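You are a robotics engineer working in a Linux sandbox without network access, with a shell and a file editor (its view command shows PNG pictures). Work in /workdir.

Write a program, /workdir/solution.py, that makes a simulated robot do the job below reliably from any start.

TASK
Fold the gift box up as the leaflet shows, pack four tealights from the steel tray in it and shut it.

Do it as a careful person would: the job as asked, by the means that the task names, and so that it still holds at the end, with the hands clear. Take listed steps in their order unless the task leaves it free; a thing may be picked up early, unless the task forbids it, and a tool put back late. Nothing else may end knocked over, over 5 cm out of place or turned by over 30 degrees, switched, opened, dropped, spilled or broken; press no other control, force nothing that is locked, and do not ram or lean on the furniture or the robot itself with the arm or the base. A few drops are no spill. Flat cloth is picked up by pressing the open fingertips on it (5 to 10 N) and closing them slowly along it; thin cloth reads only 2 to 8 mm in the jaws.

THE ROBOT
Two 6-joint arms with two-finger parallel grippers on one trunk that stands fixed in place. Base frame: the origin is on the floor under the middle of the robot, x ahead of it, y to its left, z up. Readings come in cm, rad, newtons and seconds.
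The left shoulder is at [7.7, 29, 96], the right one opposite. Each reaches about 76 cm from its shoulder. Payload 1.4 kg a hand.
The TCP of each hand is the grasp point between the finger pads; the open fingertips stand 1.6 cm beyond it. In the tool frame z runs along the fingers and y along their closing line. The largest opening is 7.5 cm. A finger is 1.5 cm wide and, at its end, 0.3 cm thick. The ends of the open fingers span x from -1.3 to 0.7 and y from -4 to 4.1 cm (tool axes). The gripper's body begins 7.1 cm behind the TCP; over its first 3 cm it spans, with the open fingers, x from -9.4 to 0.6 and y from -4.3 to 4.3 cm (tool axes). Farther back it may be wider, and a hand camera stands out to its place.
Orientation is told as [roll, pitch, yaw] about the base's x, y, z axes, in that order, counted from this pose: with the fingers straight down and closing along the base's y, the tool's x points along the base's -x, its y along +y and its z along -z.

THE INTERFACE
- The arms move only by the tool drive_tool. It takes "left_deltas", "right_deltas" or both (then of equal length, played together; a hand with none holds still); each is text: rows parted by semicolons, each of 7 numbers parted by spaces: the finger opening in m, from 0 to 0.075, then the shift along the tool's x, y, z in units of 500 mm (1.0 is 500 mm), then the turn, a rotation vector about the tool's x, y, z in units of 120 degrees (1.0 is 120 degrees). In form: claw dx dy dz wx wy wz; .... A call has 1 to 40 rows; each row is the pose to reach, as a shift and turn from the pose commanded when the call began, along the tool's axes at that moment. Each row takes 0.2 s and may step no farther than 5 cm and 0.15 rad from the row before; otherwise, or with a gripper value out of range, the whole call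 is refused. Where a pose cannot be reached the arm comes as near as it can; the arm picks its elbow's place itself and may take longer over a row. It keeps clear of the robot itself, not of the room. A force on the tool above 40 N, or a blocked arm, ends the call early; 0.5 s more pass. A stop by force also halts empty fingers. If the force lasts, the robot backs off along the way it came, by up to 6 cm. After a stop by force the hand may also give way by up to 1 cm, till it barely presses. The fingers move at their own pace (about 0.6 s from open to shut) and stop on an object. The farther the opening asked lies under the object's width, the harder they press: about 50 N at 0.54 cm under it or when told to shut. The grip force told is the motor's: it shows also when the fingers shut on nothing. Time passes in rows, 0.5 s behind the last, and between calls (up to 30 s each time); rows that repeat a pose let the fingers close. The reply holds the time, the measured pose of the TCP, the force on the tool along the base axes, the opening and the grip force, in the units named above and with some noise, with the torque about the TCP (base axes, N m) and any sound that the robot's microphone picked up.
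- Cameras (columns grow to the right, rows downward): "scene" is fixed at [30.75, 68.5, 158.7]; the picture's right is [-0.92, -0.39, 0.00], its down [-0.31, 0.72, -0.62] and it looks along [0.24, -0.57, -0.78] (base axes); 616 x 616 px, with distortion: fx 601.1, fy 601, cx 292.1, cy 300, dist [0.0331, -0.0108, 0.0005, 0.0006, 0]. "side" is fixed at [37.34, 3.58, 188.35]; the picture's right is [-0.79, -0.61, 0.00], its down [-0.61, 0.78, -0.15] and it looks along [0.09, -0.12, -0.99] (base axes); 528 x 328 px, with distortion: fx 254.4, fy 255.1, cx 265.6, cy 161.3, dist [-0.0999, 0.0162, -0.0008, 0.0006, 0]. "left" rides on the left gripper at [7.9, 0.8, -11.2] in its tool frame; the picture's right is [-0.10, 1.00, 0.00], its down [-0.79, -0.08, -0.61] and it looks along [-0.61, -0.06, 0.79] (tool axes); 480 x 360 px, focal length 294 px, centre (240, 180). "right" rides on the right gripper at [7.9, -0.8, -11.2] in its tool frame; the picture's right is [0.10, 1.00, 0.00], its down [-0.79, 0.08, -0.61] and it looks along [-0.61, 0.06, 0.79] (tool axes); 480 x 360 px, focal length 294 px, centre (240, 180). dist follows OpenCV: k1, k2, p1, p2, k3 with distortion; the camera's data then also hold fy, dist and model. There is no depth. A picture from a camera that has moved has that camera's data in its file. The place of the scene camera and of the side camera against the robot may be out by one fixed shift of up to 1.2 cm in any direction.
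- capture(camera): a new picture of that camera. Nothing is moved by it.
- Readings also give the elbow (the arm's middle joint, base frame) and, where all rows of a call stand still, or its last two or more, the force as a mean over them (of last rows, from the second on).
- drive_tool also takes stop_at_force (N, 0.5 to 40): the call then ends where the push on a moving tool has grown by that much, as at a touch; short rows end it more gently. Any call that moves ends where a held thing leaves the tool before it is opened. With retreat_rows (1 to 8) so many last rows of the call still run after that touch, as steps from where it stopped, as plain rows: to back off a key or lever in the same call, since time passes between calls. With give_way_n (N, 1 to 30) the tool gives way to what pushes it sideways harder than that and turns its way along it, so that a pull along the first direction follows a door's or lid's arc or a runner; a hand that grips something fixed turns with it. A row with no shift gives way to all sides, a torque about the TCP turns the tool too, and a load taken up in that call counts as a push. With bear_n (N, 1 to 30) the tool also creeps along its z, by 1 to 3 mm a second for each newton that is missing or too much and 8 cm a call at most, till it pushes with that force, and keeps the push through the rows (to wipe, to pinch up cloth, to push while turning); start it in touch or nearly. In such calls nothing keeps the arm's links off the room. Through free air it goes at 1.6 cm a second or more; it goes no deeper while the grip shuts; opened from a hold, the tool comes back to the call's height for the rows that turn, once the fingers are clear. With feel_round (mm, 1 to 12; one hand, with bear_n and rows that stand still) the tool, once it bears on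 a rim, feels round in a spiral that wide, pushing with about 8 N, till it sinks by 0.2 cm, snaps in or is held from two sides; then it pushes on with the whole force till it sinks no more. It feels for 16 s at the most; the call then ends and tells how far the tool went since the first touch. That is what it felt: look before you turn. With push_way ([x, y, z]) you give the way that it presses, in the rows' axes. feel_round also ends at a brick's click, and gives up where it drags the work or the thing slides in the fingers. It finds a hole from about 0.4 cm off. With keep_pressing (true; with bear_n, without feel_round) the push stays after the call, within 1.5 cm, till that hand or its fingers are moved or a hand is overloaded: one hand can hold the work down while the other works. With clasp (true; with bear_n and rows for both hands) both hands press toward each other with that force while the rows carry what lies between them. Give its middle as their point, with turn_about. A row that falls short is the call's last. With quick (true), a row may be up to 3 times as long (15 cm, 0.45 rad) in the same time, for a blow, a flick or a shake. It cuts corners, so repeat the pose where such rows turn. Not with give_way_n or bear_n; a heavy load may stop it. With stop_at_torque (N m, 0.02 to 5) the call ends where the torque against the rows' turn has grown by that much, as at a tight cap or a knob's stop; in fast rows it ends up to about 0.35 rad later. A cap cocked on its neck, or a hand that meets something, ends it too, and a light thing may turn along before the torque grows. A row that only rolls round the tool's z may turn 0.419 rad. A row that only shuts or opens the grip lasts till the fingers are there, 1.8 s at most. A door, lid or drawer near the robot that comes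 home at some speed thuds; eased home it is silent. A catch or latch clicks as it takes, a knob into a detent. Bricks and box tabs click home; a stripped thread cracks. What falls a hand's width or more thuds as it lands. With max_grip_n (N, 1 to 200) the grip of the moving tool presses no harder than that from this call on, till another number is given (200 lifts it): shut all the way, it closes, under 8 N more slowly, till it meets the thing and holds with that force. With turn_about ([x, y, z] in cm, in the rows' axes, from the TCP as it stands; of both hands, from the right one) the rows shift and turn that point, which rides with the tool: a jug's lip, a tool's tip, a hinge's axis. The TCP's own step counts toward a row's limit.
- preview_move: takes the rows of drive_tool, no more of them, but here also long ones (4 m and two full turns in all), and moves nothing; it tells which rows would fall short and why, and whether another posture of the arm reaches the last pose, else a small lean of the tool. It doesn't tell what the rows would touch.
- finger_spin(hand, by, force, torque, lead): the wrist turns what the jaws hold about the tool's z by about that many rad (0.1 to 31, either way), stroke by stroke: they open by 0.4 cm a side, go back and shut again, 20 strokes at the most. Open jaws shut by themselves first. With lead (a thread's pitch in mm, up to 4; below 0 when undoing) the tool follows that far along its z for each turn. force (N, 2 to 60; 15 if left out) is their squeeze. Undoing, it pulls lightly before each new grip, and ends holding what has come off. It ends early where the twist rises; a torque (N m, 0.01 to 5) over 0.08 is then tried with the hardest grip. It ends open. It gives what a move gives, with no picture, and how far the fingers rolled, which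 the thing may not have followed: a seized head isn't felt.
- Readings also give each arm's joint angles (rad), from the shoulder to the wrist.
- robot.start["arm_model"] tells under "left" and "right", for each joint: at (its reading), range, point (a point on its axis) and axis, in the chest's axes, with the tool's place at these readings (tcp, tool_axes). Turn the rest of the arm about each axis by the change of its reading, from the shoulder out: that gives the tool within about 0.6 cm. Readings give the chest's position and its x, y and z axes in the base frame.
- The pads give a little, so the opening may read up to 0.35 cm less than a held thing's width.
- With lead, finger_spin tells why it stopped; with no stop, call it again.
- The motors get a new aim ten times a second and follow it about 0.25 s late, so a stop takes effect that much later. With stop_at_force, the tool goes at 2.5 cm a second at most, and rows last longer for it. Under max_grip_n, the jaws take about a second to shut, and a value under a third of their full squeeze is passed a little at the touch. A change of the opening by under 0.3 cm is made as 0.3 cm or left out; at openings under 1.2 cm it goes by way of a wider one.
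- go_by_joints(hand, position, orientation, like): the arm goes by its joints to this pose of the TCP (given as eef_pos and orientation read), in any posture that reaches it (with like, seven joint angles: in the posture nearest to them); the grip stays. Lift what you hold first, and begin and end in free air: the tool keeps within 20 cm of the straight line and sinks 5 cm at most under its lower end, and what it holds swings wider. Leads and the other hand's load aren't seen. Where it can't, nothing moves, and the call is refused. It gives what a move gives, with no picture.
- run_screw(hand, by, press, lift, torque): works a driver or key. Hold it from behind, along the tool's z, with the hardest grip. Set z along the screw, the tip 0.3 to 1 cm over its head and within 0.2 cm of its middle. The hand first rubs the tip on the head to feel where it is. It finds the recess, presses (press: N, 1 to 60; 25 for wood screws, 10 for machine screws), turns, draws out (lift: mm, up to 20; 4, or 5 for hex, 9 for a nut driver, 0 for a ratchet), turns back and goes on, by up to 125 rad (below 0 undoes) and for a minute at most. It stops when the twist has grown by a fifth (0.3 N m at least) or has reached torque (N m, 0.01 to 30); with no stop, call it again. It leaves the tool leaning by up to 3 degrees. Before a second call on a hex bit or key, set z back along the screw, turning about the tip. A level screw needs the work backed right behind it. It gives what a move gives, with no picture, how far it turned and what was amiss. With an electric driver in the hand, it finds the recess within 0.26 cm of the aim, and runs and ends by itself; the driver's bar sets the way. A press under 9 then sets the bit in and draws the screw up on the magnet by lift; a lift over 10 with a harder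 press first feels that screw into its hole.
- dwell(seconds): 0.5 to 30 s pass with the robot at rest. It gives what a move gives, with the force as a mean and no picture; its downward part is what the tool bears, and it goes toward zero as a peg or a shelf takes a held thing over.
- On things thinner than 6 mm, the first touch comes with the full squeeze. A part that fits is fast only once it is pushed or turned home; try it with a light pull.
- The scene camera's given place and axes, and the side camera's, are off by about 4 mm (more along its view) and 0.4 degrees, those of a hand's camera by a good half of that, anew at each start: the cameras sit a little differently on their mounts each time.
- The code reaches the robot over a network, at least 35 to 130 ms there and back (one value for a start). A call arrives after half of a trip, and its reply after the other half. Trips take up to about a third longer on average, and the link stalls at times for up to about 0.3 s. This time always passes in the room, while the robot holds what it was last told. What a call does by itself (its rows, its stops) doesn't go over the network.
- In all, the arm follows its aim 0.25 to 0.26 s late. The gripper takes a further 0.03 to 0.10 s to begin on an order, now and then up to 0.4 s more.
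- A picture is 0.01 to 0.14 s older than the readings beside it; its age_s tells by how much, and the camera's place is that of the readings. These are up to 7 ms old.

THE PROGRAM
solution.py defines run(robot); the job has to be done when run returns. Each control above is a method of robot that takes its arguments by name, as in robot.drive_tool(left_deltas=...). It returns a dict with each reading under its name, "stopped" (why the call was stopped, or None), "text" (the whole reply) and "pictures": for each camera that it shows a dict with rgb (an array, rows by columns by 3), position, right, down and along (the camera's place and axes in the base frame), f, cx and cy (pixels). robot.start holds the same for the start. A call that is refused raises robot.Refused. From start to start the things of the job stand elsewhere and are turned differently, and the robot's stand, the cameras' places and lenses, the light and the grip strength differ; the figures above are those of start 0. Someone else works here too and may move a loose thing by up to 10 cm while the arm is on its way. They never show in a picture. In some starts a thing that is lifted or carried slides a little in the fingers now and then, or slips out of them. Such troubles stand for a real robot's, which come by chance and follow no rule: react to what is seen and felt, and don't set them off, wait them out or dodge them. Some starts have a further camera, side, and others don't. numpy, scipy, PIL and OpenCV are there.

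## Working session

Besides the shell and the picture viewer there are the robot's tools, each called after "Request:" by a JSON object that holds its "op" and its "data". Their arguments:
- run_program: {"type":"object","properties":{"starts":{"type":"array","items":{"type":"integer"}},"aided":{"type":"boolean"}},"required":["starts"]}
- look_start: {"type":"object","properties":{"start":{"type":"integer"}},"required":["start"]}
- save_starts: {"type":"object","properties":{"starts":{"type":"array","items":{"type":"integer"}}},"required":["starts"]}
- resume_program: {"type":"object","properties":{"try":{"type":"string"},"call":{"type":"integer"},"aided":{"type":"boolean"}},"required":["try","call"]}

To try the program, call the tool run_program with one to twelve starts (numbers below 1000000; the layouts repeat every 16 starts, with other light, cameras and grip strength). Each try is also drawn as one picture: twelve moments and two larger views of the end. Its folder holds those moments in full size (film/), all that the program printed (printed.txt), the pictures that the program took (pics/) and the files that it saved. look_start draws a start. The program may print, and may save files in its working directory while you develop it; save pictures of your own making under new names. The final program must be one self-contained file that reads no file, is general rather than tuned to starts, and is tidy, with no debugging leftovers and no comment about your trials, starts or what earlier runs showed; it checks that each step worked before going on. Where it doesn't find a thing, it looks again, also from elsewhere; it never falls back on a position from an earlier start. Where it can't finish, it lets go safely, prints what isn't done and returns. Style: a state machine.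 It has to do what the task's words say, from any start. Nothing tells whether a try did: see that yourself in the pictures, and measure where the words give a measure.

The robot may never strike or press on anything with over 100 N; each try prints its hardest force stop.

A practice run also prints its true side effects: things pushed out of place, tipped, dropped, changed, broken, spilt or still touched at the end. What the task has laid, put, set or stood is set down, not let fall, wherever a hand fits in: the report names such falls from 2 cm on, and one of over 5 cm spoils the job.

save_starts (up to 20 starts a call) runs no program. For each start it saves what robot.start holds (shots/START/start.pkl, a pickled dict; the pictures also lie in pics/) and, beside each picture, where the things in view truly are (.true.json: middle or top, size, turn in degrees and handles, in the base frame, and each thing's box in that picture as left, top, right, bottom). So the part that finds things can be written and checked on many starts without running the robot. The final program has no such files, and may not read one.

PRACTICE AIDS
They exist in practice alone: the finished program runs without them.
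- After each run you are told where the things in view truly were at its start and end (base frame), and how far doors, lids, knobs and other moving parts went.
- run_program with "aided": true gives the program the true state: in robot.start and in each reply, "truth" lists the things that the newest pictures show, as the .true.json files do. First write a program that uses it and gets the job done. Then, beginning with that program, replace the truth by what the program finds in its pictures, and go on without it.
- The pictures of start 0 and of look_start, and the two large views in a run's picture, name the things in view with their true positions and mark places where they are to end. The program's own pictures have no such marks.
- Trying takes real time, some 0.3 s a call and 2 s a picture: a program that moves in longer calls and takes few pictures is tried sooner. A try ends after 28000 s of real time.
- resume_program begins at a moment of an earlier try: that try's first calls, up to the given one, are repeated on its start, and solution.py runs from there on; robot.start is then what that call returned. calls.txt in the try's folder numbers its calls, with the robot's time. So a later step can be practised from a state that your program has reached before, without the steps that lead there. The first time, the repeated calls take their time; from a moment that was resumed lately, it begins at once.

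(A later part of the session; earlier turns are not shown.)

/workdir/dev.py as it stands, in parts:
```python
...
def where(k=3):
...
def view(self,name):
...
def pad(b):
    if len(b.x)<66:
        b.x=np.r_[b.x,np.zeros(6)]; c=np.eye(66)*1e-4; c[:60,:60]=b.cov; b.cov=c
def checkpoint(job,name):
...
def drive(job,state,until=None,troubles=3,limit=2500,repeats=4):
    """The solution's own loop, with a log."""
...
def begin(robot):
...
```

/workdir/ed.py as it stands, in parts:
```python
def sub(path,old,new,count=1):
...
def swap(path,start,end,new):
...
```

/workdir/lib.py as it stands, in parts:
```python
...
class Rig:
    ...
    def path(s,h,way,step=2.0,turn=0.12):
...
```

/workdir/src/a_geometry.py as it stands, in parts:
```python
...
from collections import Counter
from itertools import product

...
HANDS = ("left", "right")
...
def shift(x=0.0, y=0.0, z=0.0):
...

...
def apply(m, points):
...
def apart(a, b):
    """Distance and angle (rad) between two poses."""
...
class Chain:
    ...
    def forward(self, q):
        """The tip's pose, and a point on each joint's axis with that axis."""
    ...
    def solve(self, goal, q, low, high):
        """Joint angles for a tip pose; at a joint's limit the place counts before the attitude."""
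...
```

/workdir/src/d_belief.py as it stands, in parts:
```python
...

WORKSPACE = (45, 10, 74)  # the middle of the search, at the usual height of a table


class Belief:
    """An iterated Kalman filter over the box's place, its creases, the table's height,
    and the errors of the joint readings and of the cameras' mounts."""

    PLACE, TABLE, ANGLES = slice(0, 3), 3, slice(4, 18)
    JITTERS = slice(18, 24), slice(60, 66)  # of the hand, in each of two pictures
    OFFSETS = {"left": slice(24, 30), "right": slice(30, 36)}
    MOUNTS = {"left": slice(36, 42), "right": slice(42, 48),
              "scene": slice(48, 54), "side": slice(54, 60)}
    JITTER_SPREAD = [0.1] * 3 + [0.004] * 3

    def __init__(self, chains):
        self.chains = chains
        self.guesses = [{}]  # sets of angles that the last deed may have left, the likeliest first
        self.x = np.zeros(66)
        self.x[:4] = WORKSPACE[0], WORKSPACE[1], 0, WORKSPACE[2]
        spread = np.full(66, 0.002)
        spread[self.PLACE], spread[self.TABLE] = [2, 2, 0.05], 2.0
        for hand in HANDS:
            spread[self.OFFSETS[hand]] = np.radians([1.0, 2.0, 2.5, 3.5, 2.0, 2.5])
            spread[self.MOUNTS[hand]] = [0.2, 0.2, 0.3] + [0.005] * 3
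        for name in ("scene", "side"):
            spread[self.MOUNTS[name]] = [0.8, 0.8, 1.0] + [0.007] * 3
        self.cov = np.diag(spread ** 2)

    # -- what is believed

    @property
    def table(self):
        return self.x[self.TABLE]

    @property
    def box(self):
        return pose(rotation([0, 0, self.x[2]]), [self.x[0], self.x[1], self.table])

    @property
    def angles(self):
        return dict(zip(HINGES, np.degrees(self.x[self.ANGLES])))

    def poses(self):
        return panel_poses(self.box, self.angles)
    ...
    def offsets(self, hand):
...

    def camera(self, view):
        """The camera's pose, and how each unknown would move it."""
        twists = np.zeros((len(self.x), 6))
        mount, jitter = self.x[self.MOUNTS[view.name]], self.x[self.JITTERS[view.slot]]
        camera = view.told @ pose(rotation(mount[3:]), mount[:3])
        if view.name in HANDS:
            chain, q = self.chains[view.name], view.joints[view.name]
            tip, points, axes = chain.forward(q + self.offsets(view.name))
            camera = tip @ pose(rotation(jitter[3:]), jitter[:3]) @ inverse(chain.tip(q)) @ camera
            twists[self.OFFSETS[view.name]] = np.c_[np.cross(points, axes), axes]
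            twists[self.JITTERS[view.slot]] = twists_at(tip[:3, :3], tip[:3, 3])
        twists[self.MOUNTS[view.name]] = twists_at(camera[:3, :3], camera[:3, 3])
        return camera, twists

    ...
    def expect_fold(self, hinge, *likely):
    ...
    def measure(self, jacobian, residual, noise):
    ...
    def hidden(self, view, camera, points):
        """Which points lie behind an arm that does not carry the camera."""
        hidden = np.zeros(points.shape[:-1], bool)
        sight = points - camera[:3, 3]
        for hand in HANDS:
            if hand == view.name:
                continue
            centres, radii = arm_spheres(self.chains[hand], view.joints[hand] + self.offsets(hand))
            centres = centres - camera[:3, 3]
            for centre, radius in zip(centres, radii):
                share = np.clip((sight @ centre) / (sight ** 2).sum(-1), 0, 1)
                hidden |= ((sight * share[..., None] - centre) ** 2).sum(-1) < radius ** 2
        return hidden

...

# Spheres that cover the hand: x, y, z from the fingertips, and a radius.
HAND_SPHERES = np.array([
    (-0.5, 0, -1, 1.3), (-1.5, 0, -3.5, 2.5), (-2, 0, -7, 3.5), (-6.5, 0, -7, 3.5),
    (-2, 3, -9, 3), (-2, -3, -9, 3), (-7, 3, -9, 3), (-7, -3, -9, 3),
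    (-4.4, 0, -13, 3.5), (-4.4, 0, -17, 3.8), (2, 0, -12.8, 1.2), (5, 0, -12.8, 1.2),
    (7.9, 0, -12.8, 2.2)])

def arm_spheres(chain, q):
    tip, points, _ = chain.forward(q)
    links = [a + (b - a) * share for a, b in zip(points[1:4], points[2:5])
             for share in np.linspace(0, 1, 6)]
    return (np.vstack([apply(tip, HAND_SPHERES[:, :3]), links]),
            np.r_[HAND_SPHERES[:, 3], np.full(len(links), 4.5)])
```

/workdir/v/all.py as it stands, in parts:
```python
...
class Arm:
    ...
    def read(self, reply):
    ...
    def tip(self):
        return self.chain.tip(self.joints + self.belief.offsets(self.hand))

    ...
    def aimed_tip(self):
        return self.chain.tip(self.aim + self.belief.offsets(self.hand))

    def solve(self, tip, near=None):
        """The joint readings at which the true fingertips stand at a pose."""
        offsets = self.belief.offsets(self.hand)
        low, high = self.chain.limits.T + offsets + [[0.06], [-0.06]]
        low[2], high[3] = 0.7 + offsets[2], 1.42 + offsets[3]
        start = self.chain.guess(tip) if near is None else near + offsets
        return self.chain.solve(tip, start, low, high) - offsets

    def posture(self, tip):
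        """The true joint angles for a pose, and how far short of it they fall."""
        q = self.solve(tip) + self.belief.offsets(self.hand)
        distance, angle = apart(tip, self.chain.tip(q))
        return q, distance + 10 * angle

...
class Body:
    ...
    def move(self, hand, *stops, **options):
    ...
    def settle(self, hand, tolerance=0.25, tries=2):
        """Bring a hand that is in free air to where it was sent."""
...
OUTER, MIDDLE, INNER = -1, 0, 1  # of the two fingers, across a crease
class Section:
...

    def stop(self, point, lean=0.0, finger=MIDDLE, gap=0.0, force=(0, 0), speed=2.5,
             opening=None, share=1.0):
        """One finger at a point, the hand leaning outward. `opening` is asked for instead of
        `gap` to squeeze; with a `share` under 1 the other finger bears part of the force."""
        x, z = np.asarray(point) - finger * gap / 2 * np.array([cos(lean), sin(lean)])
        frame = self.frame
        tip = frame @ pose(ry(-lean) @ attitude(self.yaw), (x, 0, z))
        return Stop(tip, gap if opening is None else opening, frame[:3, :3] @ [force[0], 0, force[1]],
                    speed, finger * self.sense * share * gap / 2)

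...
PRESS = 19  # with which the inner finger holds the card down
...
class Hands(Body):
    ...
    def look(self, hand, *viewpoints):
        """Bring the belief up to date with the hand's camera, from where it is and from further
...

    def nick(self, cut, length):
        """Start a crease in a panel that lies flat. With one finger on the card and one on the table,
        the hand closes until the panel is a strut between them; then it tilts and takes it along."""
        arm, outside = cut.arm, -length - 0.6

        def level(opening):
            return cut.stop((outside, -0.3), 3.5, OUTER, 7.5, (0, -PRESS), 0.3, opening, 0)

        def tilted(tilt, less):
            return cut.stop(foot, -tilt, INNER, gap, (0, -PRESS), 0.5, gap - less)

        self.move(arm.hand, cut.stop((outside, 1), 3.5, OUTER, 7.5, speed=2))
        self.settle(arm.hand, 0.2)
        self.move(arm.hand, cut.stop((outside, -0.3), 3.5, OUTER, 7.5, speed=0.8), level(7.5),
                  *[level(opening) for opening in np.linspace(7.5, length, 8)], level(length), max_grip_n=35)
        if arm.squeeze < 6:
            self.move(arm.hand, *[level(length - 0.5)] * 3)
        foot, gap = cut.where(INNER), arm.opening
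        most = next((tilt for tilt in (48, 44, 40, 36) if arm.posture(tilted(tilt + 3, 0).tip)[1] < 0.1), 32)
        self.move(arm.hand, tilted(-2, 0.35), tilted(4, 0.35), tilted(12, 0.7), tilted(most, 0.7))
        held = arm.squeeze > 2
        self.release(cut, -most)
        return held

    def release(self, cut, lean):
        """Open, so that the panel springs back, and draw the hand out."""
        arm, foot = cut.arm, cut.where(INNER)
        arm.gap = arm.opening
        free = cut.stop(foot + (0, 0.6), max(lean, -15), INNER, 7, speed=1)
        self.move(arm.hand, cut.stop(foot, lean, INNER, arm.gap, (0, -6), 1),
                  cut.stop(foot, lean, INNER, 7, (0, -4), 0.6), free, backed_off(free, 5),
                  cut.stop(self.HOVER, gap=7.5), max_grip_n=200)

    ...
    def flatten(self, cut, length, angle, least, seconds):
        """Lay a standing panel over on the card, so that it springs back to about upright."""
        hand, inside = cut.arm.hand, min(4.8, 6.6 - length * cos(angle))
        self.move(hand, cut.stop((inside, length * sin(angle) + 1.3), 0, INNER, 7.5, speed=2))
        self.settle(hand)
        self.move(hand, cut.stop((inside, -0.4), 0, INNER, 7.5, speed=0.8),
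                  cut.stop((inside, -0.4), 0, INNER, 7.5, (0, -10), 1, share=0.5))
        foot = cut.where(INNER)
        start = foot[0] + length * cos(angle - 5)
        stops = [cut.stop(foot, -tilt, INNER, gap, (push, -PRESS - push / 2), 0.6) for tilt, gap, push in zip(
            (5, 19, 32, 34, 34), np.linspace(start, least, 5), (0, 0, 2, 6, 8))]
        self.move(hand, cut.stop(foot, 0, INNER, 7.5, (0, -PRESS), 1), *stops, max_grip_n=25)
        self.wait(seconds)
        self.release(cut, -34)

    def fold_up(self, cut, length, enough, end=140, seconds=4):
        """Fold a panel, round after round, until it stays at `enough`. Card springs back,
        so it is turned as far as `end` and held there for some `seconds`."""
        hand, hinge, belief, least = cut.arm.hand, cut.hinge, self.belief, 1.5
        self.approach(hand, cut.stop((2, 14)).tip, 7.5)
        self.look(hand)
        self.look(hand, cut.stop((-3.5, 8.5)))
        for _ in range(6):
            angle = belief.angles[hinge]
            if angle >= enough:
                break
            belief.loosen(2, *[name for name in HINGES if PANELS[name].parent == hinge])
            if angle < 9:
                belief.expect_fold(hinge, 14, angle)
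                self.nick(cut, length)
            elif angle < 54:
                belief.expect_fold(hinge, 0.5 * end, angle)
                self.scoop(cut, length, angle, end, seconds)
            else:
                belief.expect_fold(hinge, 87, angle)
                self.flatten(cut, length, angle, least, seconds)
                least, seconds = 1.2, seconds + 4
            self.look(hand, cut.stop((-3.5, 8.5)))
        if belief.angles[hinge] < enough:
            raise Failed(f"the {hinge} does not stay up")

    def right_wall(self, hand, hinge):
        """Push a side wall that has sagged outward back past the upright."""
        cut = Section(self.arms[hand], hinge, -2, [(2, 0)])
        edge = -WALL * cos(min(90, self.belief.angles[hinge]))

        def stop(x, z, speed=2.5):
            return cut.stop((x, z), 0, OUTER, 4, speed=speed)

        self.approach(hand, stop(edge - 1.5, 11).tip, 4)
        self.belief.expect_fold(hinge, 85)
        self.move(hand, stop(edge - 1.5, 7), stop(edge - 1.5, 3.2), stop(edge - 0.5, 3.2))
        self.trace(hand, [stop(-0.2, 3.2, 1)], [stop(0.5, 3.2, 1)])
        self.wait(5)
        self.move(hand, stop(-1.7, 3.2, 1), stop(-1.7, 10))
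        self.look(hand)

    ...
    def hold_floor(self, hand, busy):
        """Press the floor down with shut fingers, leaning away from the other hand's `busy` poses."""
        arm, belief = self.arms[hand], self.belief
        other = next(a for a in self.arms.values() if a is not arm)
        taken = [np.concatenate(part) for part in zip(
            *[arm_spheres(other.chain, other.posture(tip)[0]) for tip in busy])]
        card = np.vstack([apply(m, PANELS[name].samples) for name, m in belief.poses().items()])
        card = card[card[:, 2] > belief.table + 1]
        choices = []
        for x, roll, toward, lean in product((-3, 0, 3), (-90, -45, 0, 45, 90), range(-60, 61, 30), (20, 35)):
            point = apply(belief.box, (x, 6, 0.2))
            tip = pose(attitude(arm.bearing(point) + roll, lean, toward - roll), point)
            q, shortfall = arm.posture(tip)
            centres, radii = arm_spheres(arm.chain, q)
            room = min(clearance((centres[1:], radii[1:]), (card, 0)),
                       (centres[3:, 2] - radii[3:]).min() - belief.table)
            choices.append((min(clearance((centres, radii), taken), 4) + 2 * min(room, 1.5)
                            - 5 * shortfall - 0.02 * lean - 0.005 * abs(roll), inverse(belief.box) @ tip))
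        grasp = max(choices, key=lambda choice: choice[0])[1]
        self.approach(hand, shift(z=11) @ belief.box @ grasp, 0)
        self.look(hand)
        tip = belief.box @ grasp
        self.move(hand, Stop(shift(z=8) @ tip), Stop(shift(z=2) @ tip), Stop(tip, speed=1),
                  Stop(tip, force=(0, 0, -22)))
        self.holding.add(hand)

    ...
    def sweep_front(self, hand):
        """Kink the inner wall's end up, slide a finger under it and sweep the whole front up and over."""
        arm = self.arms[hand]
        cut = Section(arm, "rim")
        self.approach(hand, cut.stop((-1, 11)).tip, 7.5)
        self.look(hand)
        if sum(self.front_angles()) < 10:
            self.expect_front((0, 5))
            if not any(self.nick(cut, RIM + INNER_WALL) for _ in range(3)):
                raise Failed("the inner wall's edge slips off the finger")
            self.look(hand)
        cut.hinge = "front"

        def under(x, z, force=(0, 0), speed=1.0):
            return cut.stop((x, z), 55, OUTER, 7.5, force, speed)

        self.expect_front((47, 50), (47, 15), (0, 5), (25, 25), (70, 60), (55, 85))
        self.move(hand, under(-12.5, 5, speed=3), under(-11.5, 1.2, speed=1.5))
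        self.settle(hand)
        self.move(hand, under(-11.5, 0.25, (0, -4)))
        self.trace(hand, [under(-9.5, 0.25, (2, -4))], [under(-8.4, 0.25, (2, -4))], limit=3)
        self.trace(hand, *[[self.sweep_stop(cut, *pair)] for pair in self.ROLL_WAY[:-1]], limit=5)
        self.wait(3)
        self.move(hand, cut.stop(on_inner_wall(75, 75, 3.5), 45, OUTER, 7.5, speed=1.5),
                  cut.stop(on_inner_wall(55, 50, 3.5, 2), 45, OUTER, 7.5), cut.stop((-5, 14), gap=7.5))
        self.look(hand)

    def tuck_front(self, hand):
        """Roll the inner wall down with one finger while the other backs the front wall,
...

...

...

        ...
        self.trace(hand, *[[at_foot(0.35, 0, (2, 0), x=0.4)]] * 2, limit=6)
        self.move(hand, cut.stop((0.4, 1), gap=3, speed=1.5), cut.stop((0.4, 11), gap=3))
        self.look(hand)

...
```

```bash
cd /workdir && python - <<'E'
from ed import *
swap('d','''    PLACE, TABLE, ANGLES''','''    # -- what is believed''','''    PLACE, TABLE, ANGLES = slice(0, 3), 3, slice(4, 18)
    JITTERS = slice(18, 24), slice(60, 66)  # of the hand, in each of two pictures
    OFFSETS = {"left": slice(24, 30), "right": slice(30, 36)}
    SHIFTS = {"left": slice(66, 69), "right": slice(69, 72)}
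    MOUNTS = {"left": slice(36, 42), "right": slice(42, 48),
              "scene": slice(48, 54), "side": slice(54, 60)}
    JITTER_SPREAD = [0.1] * 3 + [0.004] * 3

    def __init__(self, chains):
        self.chains = chains
        self.guesses = [{}]  # sets of angles that the last deed may have left, the likeliest first
        self.x = np.zeros(72)
        self.x[:4] = WORKSPACE[0], WORKSPACE[1], 0, WORKSPACE[2]
        spread = np.full(72, 0.002)
        spread[self.PLACE], spread[self.TABLE] = [2, 2, 0.05], 2.0
        for hand in HANDS:
            spread[self.OFFSETS[hand]], spread[self.SHIFTS[hand]] = np.radians([0.6, 0.8, 1.4, 4, 2, 3]), 10
            spread[self.MOUNTS[hand]] = [0.2, 0.2, 0.3] + [0.005] * 3
        for name in ("scene", "side"):
            spread[self.MOUNTS[name]] = [0.8, 0.8, 1.0] + [0.007] * 3
        self.cov = np.diag(spread ** 2)
        # Whatever the joints' offsets, the fingertips' place is nearly right straight ahead of the shoulder.
        for hand, chain in chains.items():
            jacobian = np.zeros((3, len(self.x)))
            jacobian[:, self.OFFSETS[hand]] = chain.jacobian(np.radians([0, 25, 105, 50, 90, 0]))[:3]
            jacobian[:, self.SHIFTS[hand]] = np.eye(3)
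            self.measure(jacobian, np.zeros(3), 0.4)

''')
sub('d','''    def camera(self, view):''','''    def arm_shift(self, hand):
        return self.x[self.SHIFTS[hand]]

    def true_tip(self, hand, joints):
        return shift(*self.arm_shift(hand)) @ self.chains[hand].tip(joints + self.offsets(hand))

    def arm_spheres(self, hand, joints):
        """Centres and radii of spheres that cover an arm, from the fingertips to the shoulder."""
        tip, points, _ = self.chains[hand].forward(joints + self.offsets(hand))
        links = [a + (b - a) * share for a, b in zip(points[1:4], points[2:5])
                 for share in np.linspace(0, 1, 6)]
        return (np.vstack([apply(tip, HAND_SPHERES[:, :3]), links]) + self.arm_shift(hand),
                np.r_[HAND_SPHERES[:, 3], np.full(len(links), 4.5)])

    def camera(self, view):''')
sub('d','''            tip, points, axes = chain.forward(q + self.offsets(view.name))
''','''            _, points, axes = chain.forward(q + self.offsets(view.name))
            tip = self.true_tip(view.name, q)
''')
sub('d','''np.c_[np.cross(points, axes), axes]
''','''np.c_[np.cross(points + self.arm_shift(view.name), axes), axes]
            twists[self.SHIFTS[view.name]] = np.eye(3, 6)
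''')
sub('d','''arm_spheres(self.chains[hand], view.joints[hand] + self.offsets(hand))''','''self.arm_spheres(hand, view.joints[hand])''')
s=open('src/d_belief.py').read(); a=s.index('\n\n# Spheres that cover the hand'); b=s.index('\n\ndef arm_spheres')
sph=s[a:b].strip('\n'); s=s[:a]
s=s.replace("at the usual height of a table\n","at the usual height of a table\n"+sph+"\n")
open('src/d_belief.py','w').write(s)
sub('e','''self.chain.tip(self.joints + self.belief.offsets(self.hand))''','''self.belief.true_tip(self.hand, self.joints)''')
sub('e','''self.chain.tip(self.aim + self.belief.offsets(self.hand))''','''self.belief.true_tip(self.hand, self.aim)''')
sub('e','''        offsets = self.belief.offsets(self.hand)
        low''','''        offsets, tip = self.belief.offsets(self.hand), shift(*-self.belief.arm_shift(self.hand)) @ tip
        low''')
sub('e','''        """The true joint angles for a pose, and how far short of it they fall."""
        q = self.solve(tip) + self.belief.offsets(self.hand)
        distance, angle = apart(tip, self.chain.tip(q))''','''        """The joint readings for a pose, and how far short of it they fall."""
        q = self.solve(tip)
        distance, angle = apart(tip, self.belief.true_tip(self.hand, q))''')
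sub('f','''arm_spheres(other.chain, other''','''belief.arm_spheres(other.hand, other''')
sub('f','''arm_spheres(arm.chain, q)''','''belief.arm_spheres(hand, q)''')
sub('dev.py','''    if len(b.x)<66:
        b.x=np.r_[b.x,np.zeros(6)]; c=np.eye(66)*1e-4; c[:60,:60]=b.cov; b.cov=c''','''    n=len(b.x)
    if n<72:
        b.x=np.r_[b.x,np.zeros(72-n)]; c=np.eye(72)*1e-4; c[:n,:n]=b.cov; b.cov=c''')

swap('f','''    def nick(''','''    def release(''','''    def nick(self, cut, length):
        """Start a crease in a panel that lies flat. With one finger on the card and one on the table,
        the hand closes until the panel is a strut between them; then it tilts and takes it along.
        Returns whether the strut held."""
        arm, outside = cut.arm, -length - 0.6

        def level(opening):
            inward = np.interp(opening, (6, 7.5), (0.7, 0))
            return cut.stop((outside + inward, -0.3), 3.5, OUTER, 7.5, (0, -15), 0.5, opening, 0)

        def tilted(tilt, less):
            return cut.stop(foot, -tilt, INNER, gap, (0, -PRESS), 0.5, gap - less)

        self.move(arm.hand, cut.stop((outside, 1), 3.5, OUTER, 7.5, speed=2))
        self.settle(arm.hand, 0.2)
        with suppress(Stopped):  # the edge may snap off the finger with a jolt
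            self.move(arm.hand, cut.stop((outside, -0.3), 3.5, OUTER, 7.5, speed=0.8),
                      *[level(opening) for opening in np.linspace(7.5, length, 12)], level(length), max_grip_n=35)
            foot, gap = cut.where(INNER), arm.opening
            most = next((tilt for tilt in (44, 40, 36) if arm.posture(tilted(tilt + 3, 0).tip)[1] < 0.1), 32)
            self.move(arm.hand, tilted(-2, 0.35), tilted(4, 0.35), tilted(12, 0.7), tilted(most, 0.7))
        held = arm.squeeze > 2
        self.release(cut)
        return held

''')
sub('f','''    def release(self, cut, lean):
        """Open, so that the panel springs back, and draw the hand out."""
        arm, foot = cut.arm, cut.where(INNER)
''','''    def release(self, cut):
        """Open, so that the panel springs back, and draw the hand out."""
        arm, foot, lean = cut.arm, cut.where(INNER), cut.lean
''')
sub('f','''self.release(cut, -34)''','''self.release(cut)''')
sub('f','''            if angle < 9:''','''            if angle < 13:''')
sub('f','''belief.expect_fold(hinge, 14, angle)''','''belief.expect_fold(hinge, angle + 14, angle)''')
sub('e','''    def stop(self, point, lean=0.0''','''    @property
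    def lean(self):
        return np.degrees(np.arcsin(self.sense * self.arm.tip[2, 1]))

    def stop(self, point, lean=0.0''')
sub('a','''from itertools''','''from contextlib import suppress
from itertools''')
E
head -20 src/a_geometry.py; cat mock.py | head -50; python mock.py 5 2>&1 | tail -12
```

```text
"""Fold a mailer box from its flat blank, pack four tealights in it and shut it.

A model of the card is fitted to the pictures before and after each deed. The state machine
at the end of the file goes on only when that fit shows that the deed has worked.
"""
import re
from collections import Counter
from contextlib import suppress
from itertools import product

import cv2
import numpy as np
from scipy import ndimage
from scipy.spatial.transform import Rotation

# ---------------------------------------------------------------- geometry
# Lengths are in cm, forces in N; angles are in degrees unless they are joint angles.

HANDS = ("left", "right")
FINGERS_DOWN = np.diag([-1.0, 1.0, -1.0])
"""Kinematic mock: catches exceptions, shortfalls and clearances."""
import glob,pickle,json,time,sys,traceback
exec(compile(''.join(open(f).read() for f in sorted(glob.glob('/workdir/src/*.py'))),'/workdir/v/mock_all.py','exec'))
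open('/workdir/v/mock_all.py','w').write(''.join(open(f).read() for f in sorted(glob.glob('/workdir/src/*.py'))))
np.set_printoptions(linewidth=200,suppress=True,precision=1)
from collections import defaultdict
def where():
    st=[f.name for f in traceback.extract_stack() if f.filename.endswith('mock_all.py') and f.name not in('run','call','play','move','move_both','trace','steps','<dictcomp>','<listcomp>')]
    return '/'.join(st[:3])
class Fake:
    class Refused(Exception): pass
    def __init__(s,k):
        s.start=pickle.load(open(f'shots/{k}/start.pkl','rb')); st=s.start
        chest=pose(np.array(st['chest axes']).T,st['chest position'])
        s.ch={h:Chain(st['arm_model'][h],chest) for h in HANDS}
        s.q={h:np.array(st[h+'_joint angles'])[JOINTS] for h in HANDS}; s.gap={h:7.5 for h in HANDS}
        s.cmd={h:s.ch[h].tip(s.q[h]) for h in HANDS}; s.n=0; s.t=0; s.pics=0; s.worst=defaultdict(dict); s.time=Counter()
        s.tr={}
        for f in glob.glob(f'shots/{k}/pics/*.true.json'):
            for t in json.load(open(f))['things']: s.tr[t['name']]=t
    def note(s,kind,v,lim,sign=1):
        if sign*v>sign*lim:
            w=where(); s.worst[w][kind]=sign*max(sign*v,sign*s.worst[w].get(kind,v))
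    def reply(s):
        s.n+=1; r={'stopped':None,'text':''}
        for h in HANDS:
            q=s.job.arms[h].aim if hasattr(s,'job') else s.q[h]
            r[h+'_joint angles']=np.insert(q,2,0).tolist(); r[h+'_finger_gap']=s.gap[h]; r[h+'_grip_force']=10
        return r
    def check(s):
        sp={h:arm_spheres(s.ch[h],s.q[h]) for h in HANDS}
        s.note('arms',clearance(sp['left'],sp['right']),1.5,-1)
        if s.n>0: s.note('wrist_y',apply(s.ch['right'].tip(s.q['right']),WRIST)[1],-38.7,-1)
        for h in HANDS:
            c,r=sp[h]; c=c[:13]; r=r[:13]
            d=np.linalg.norm(np.maximum(0,np.maximum([-20,-36,87]-c,c-[14.5,36,93])),axis=1)-r
            s.note('chest',d.min(),1.5,-1)
    def drive_tool(s,**a):
        rows={h:[np.array(r.split(),float) for r in a[h+'_deltas'].split(';')] for h in HANDS if h+'_deltas' in a}
        org={h:s.cmd[h]@inverse(TIP) for h in rows}; n=len(next(iter(rows.values()))); assert n<=40
        for i in range(n):
            for h in rows:
                r=rows[h][i]; m=org[h]@pose(rotation(r[4:]*np.radians(120)),r[1:4]*50)@TIP
                d,an=apart(m@inverse(TIP),s.cmd[h]@inverse(TIP)); assert d<5 and an<.15,(d,an)
                s.cmd[h]=m; s.q[h]=s.ch[h].solve(m,s.q[h],*s.ch[h].limits.T); d,an=apart(m,s.ch[h].tip(s.q[h])); s.note('cmdshort',d+10*an,0.3)
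                s.gap[h]=r[0]*100
                if 'slide_tray' in where() and s.gap[h]<0.2: s.gap[h]=0.2
                if 'tealight' in where() and s.gap[h]<1: s.gap[h]=4.7
            s.check()
        dt=0.2*n+0.65; s.t+=dt; s.time[where().split('/')[0]]+=dt
  File "/workdir/v/mock_all.py", line 1057, in swing
    reply = self.call("go_by_joints", hand=hand, position=tcp[:3, 3].tolist(),
                      orientation=angles.tolist(), like=np.insert(q, 2, 0).tolist())
  File "/workdir/v/mock_all.py", line 971, in call
    reply = getattr(self.robot, control)(**arguments)
  File "/workdir/mock.py", line 55, in go_by_joints
    s.q[hand]=q0+u*(q1-q0); s.check()
                            ~~~~~~~^^
  File "/workdir/mock.py", line 31, in check
    sp={h:arm_spheres(s.ch[h],s.q[h]) for h in HANDS}
          ^^^^^^^^^^^
NameError: name 'arm_spheres' is not defined
```

```bash
cd /workdir && sed -i 's/arm_spheres(s.ch\[h\],s.q\[h\])/s.job.belief.arm_spheres(h,s.q[h])/' mock.py && python mock.py 5 2>&1 | tail -22 | cut -c1-160; cat > solution.py <<'E'
import sys; sys.path.insert(0,'/workdir')
import dev
def run(robot):
    job=dev.begin(robot); dev.drive(job,job.find_things,until='fold_back_ears',troubles=2)
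E
```

```text
Traceback (most recent call last):
  File "/workdir/mock.py", line 100, in <module>
    t=time.time(); run(F)
                   ~~~^^^
  File "/workdir/v/mock_all.py", line 1990, in run
    state, trouble = state(), None
                     ~~~~~^^
  File "/workdir/v/mock_all.py", line 1835, in find_things
    self.park("right")
    ~~~~~~~~~^^^^^^^^^
  File "/workdir/v/mock_all.py", line 1176, in park
    self.swing(hand, pose(attitude(0), (30, aside, self.belief.table + 24)))
    ~~~~~~~~~~^^^^^^^^^^^^^^^^^^^^^^^^^^^^^^^^^^^^^^^^^^^^^^^^^^^^^^^^^^^^^^
  File "/workdir/v/mock_all.py", line 1057, in swing
    reply = self.call("go_by_joints", hand=hand, position=tcp[:3, 3].tolist(),
  File "/workdir/v/mock_all.py", line 971, in call
    reply = getattr(self.robot, control)(**arguments)
  File "/workdir/mock.py", line 56, in go_by_joints
    c,r=arm_spheres(s.ch[hand],s.q[hand]); card=np.vstack([apply(m,PANELS[n].samples) for n,m in be.poses().items()])
        ^^^^^^^^^^^
NameError: name 'arm_spheres' is not defined
```

```bash
cd /workdir && sed -i 's/arm_spheres(s.ch\[hand\],s.q\[hand\])/be.arm_spheres(hand,s.q[hand])/' mock.py && python mock.py 5 2>&1 | tail -22 | cut -c1-160
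```

```text
Done.
== layout 5 calls 453 pics 101 robot s 697 cpu 8 goal [36.7  6. ]
     raise_far_side/work_at/carry {'short_deg': 7.6}
     fold_back_ears/fold_ear {'arms': 1.4}
     pack/take_tealight {'chest': 0.3, 'wrist_y': -39.5}
     pack/take_tealight/grip {'wrist_y': -39.5}
     pack/set_tealight {'wrist_y': -39.6}
     raise_lid/lift_by_wing {'short_deg': 23.0}
     raise_lid/sweep_lid {'wrist_y': -39.2}
     shut_lid/close_lid {'wrist_y': -40.0}
{'find_things': 5, 'move_tray_aside': 21, 'raise_first_side': 46, 'raise_far_side': 38, 'raise_near_side': 70, 'fold_front_ears': 50, 'raise_front_wall': 40, 'r
```

```bash
cd /workdir && python - <<'E'
from ed import *
sub('f','''45, OUTER, 7.5), cut.stop((-5, 14), gap=7.5))
        self.look(hand)''','''45, OUTER, 7.5), cut.stop((-8, 13), gap=7.5))
        self.look(hand, cut.stop((0, 13)))''')
sub('f','''cut.stop((0.4, 11), gap=3))
        self.look(hand)''','''cut.stop((0.4, 11), gap=3))
        self.look(hand, cut.stop((-7, 12)))''')
sub('f','''        self.move(hand, stop(-1.7, 3.2, 1), stop(-1.7, 10))
        self.look(hand)''','''        self.move(hand, stop(-1.7, 3.2, 1), stop(-1.7, 10))
        self.look(hand, cut.stop((-4, 10)))''')
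E
```

```text
(no output)
```

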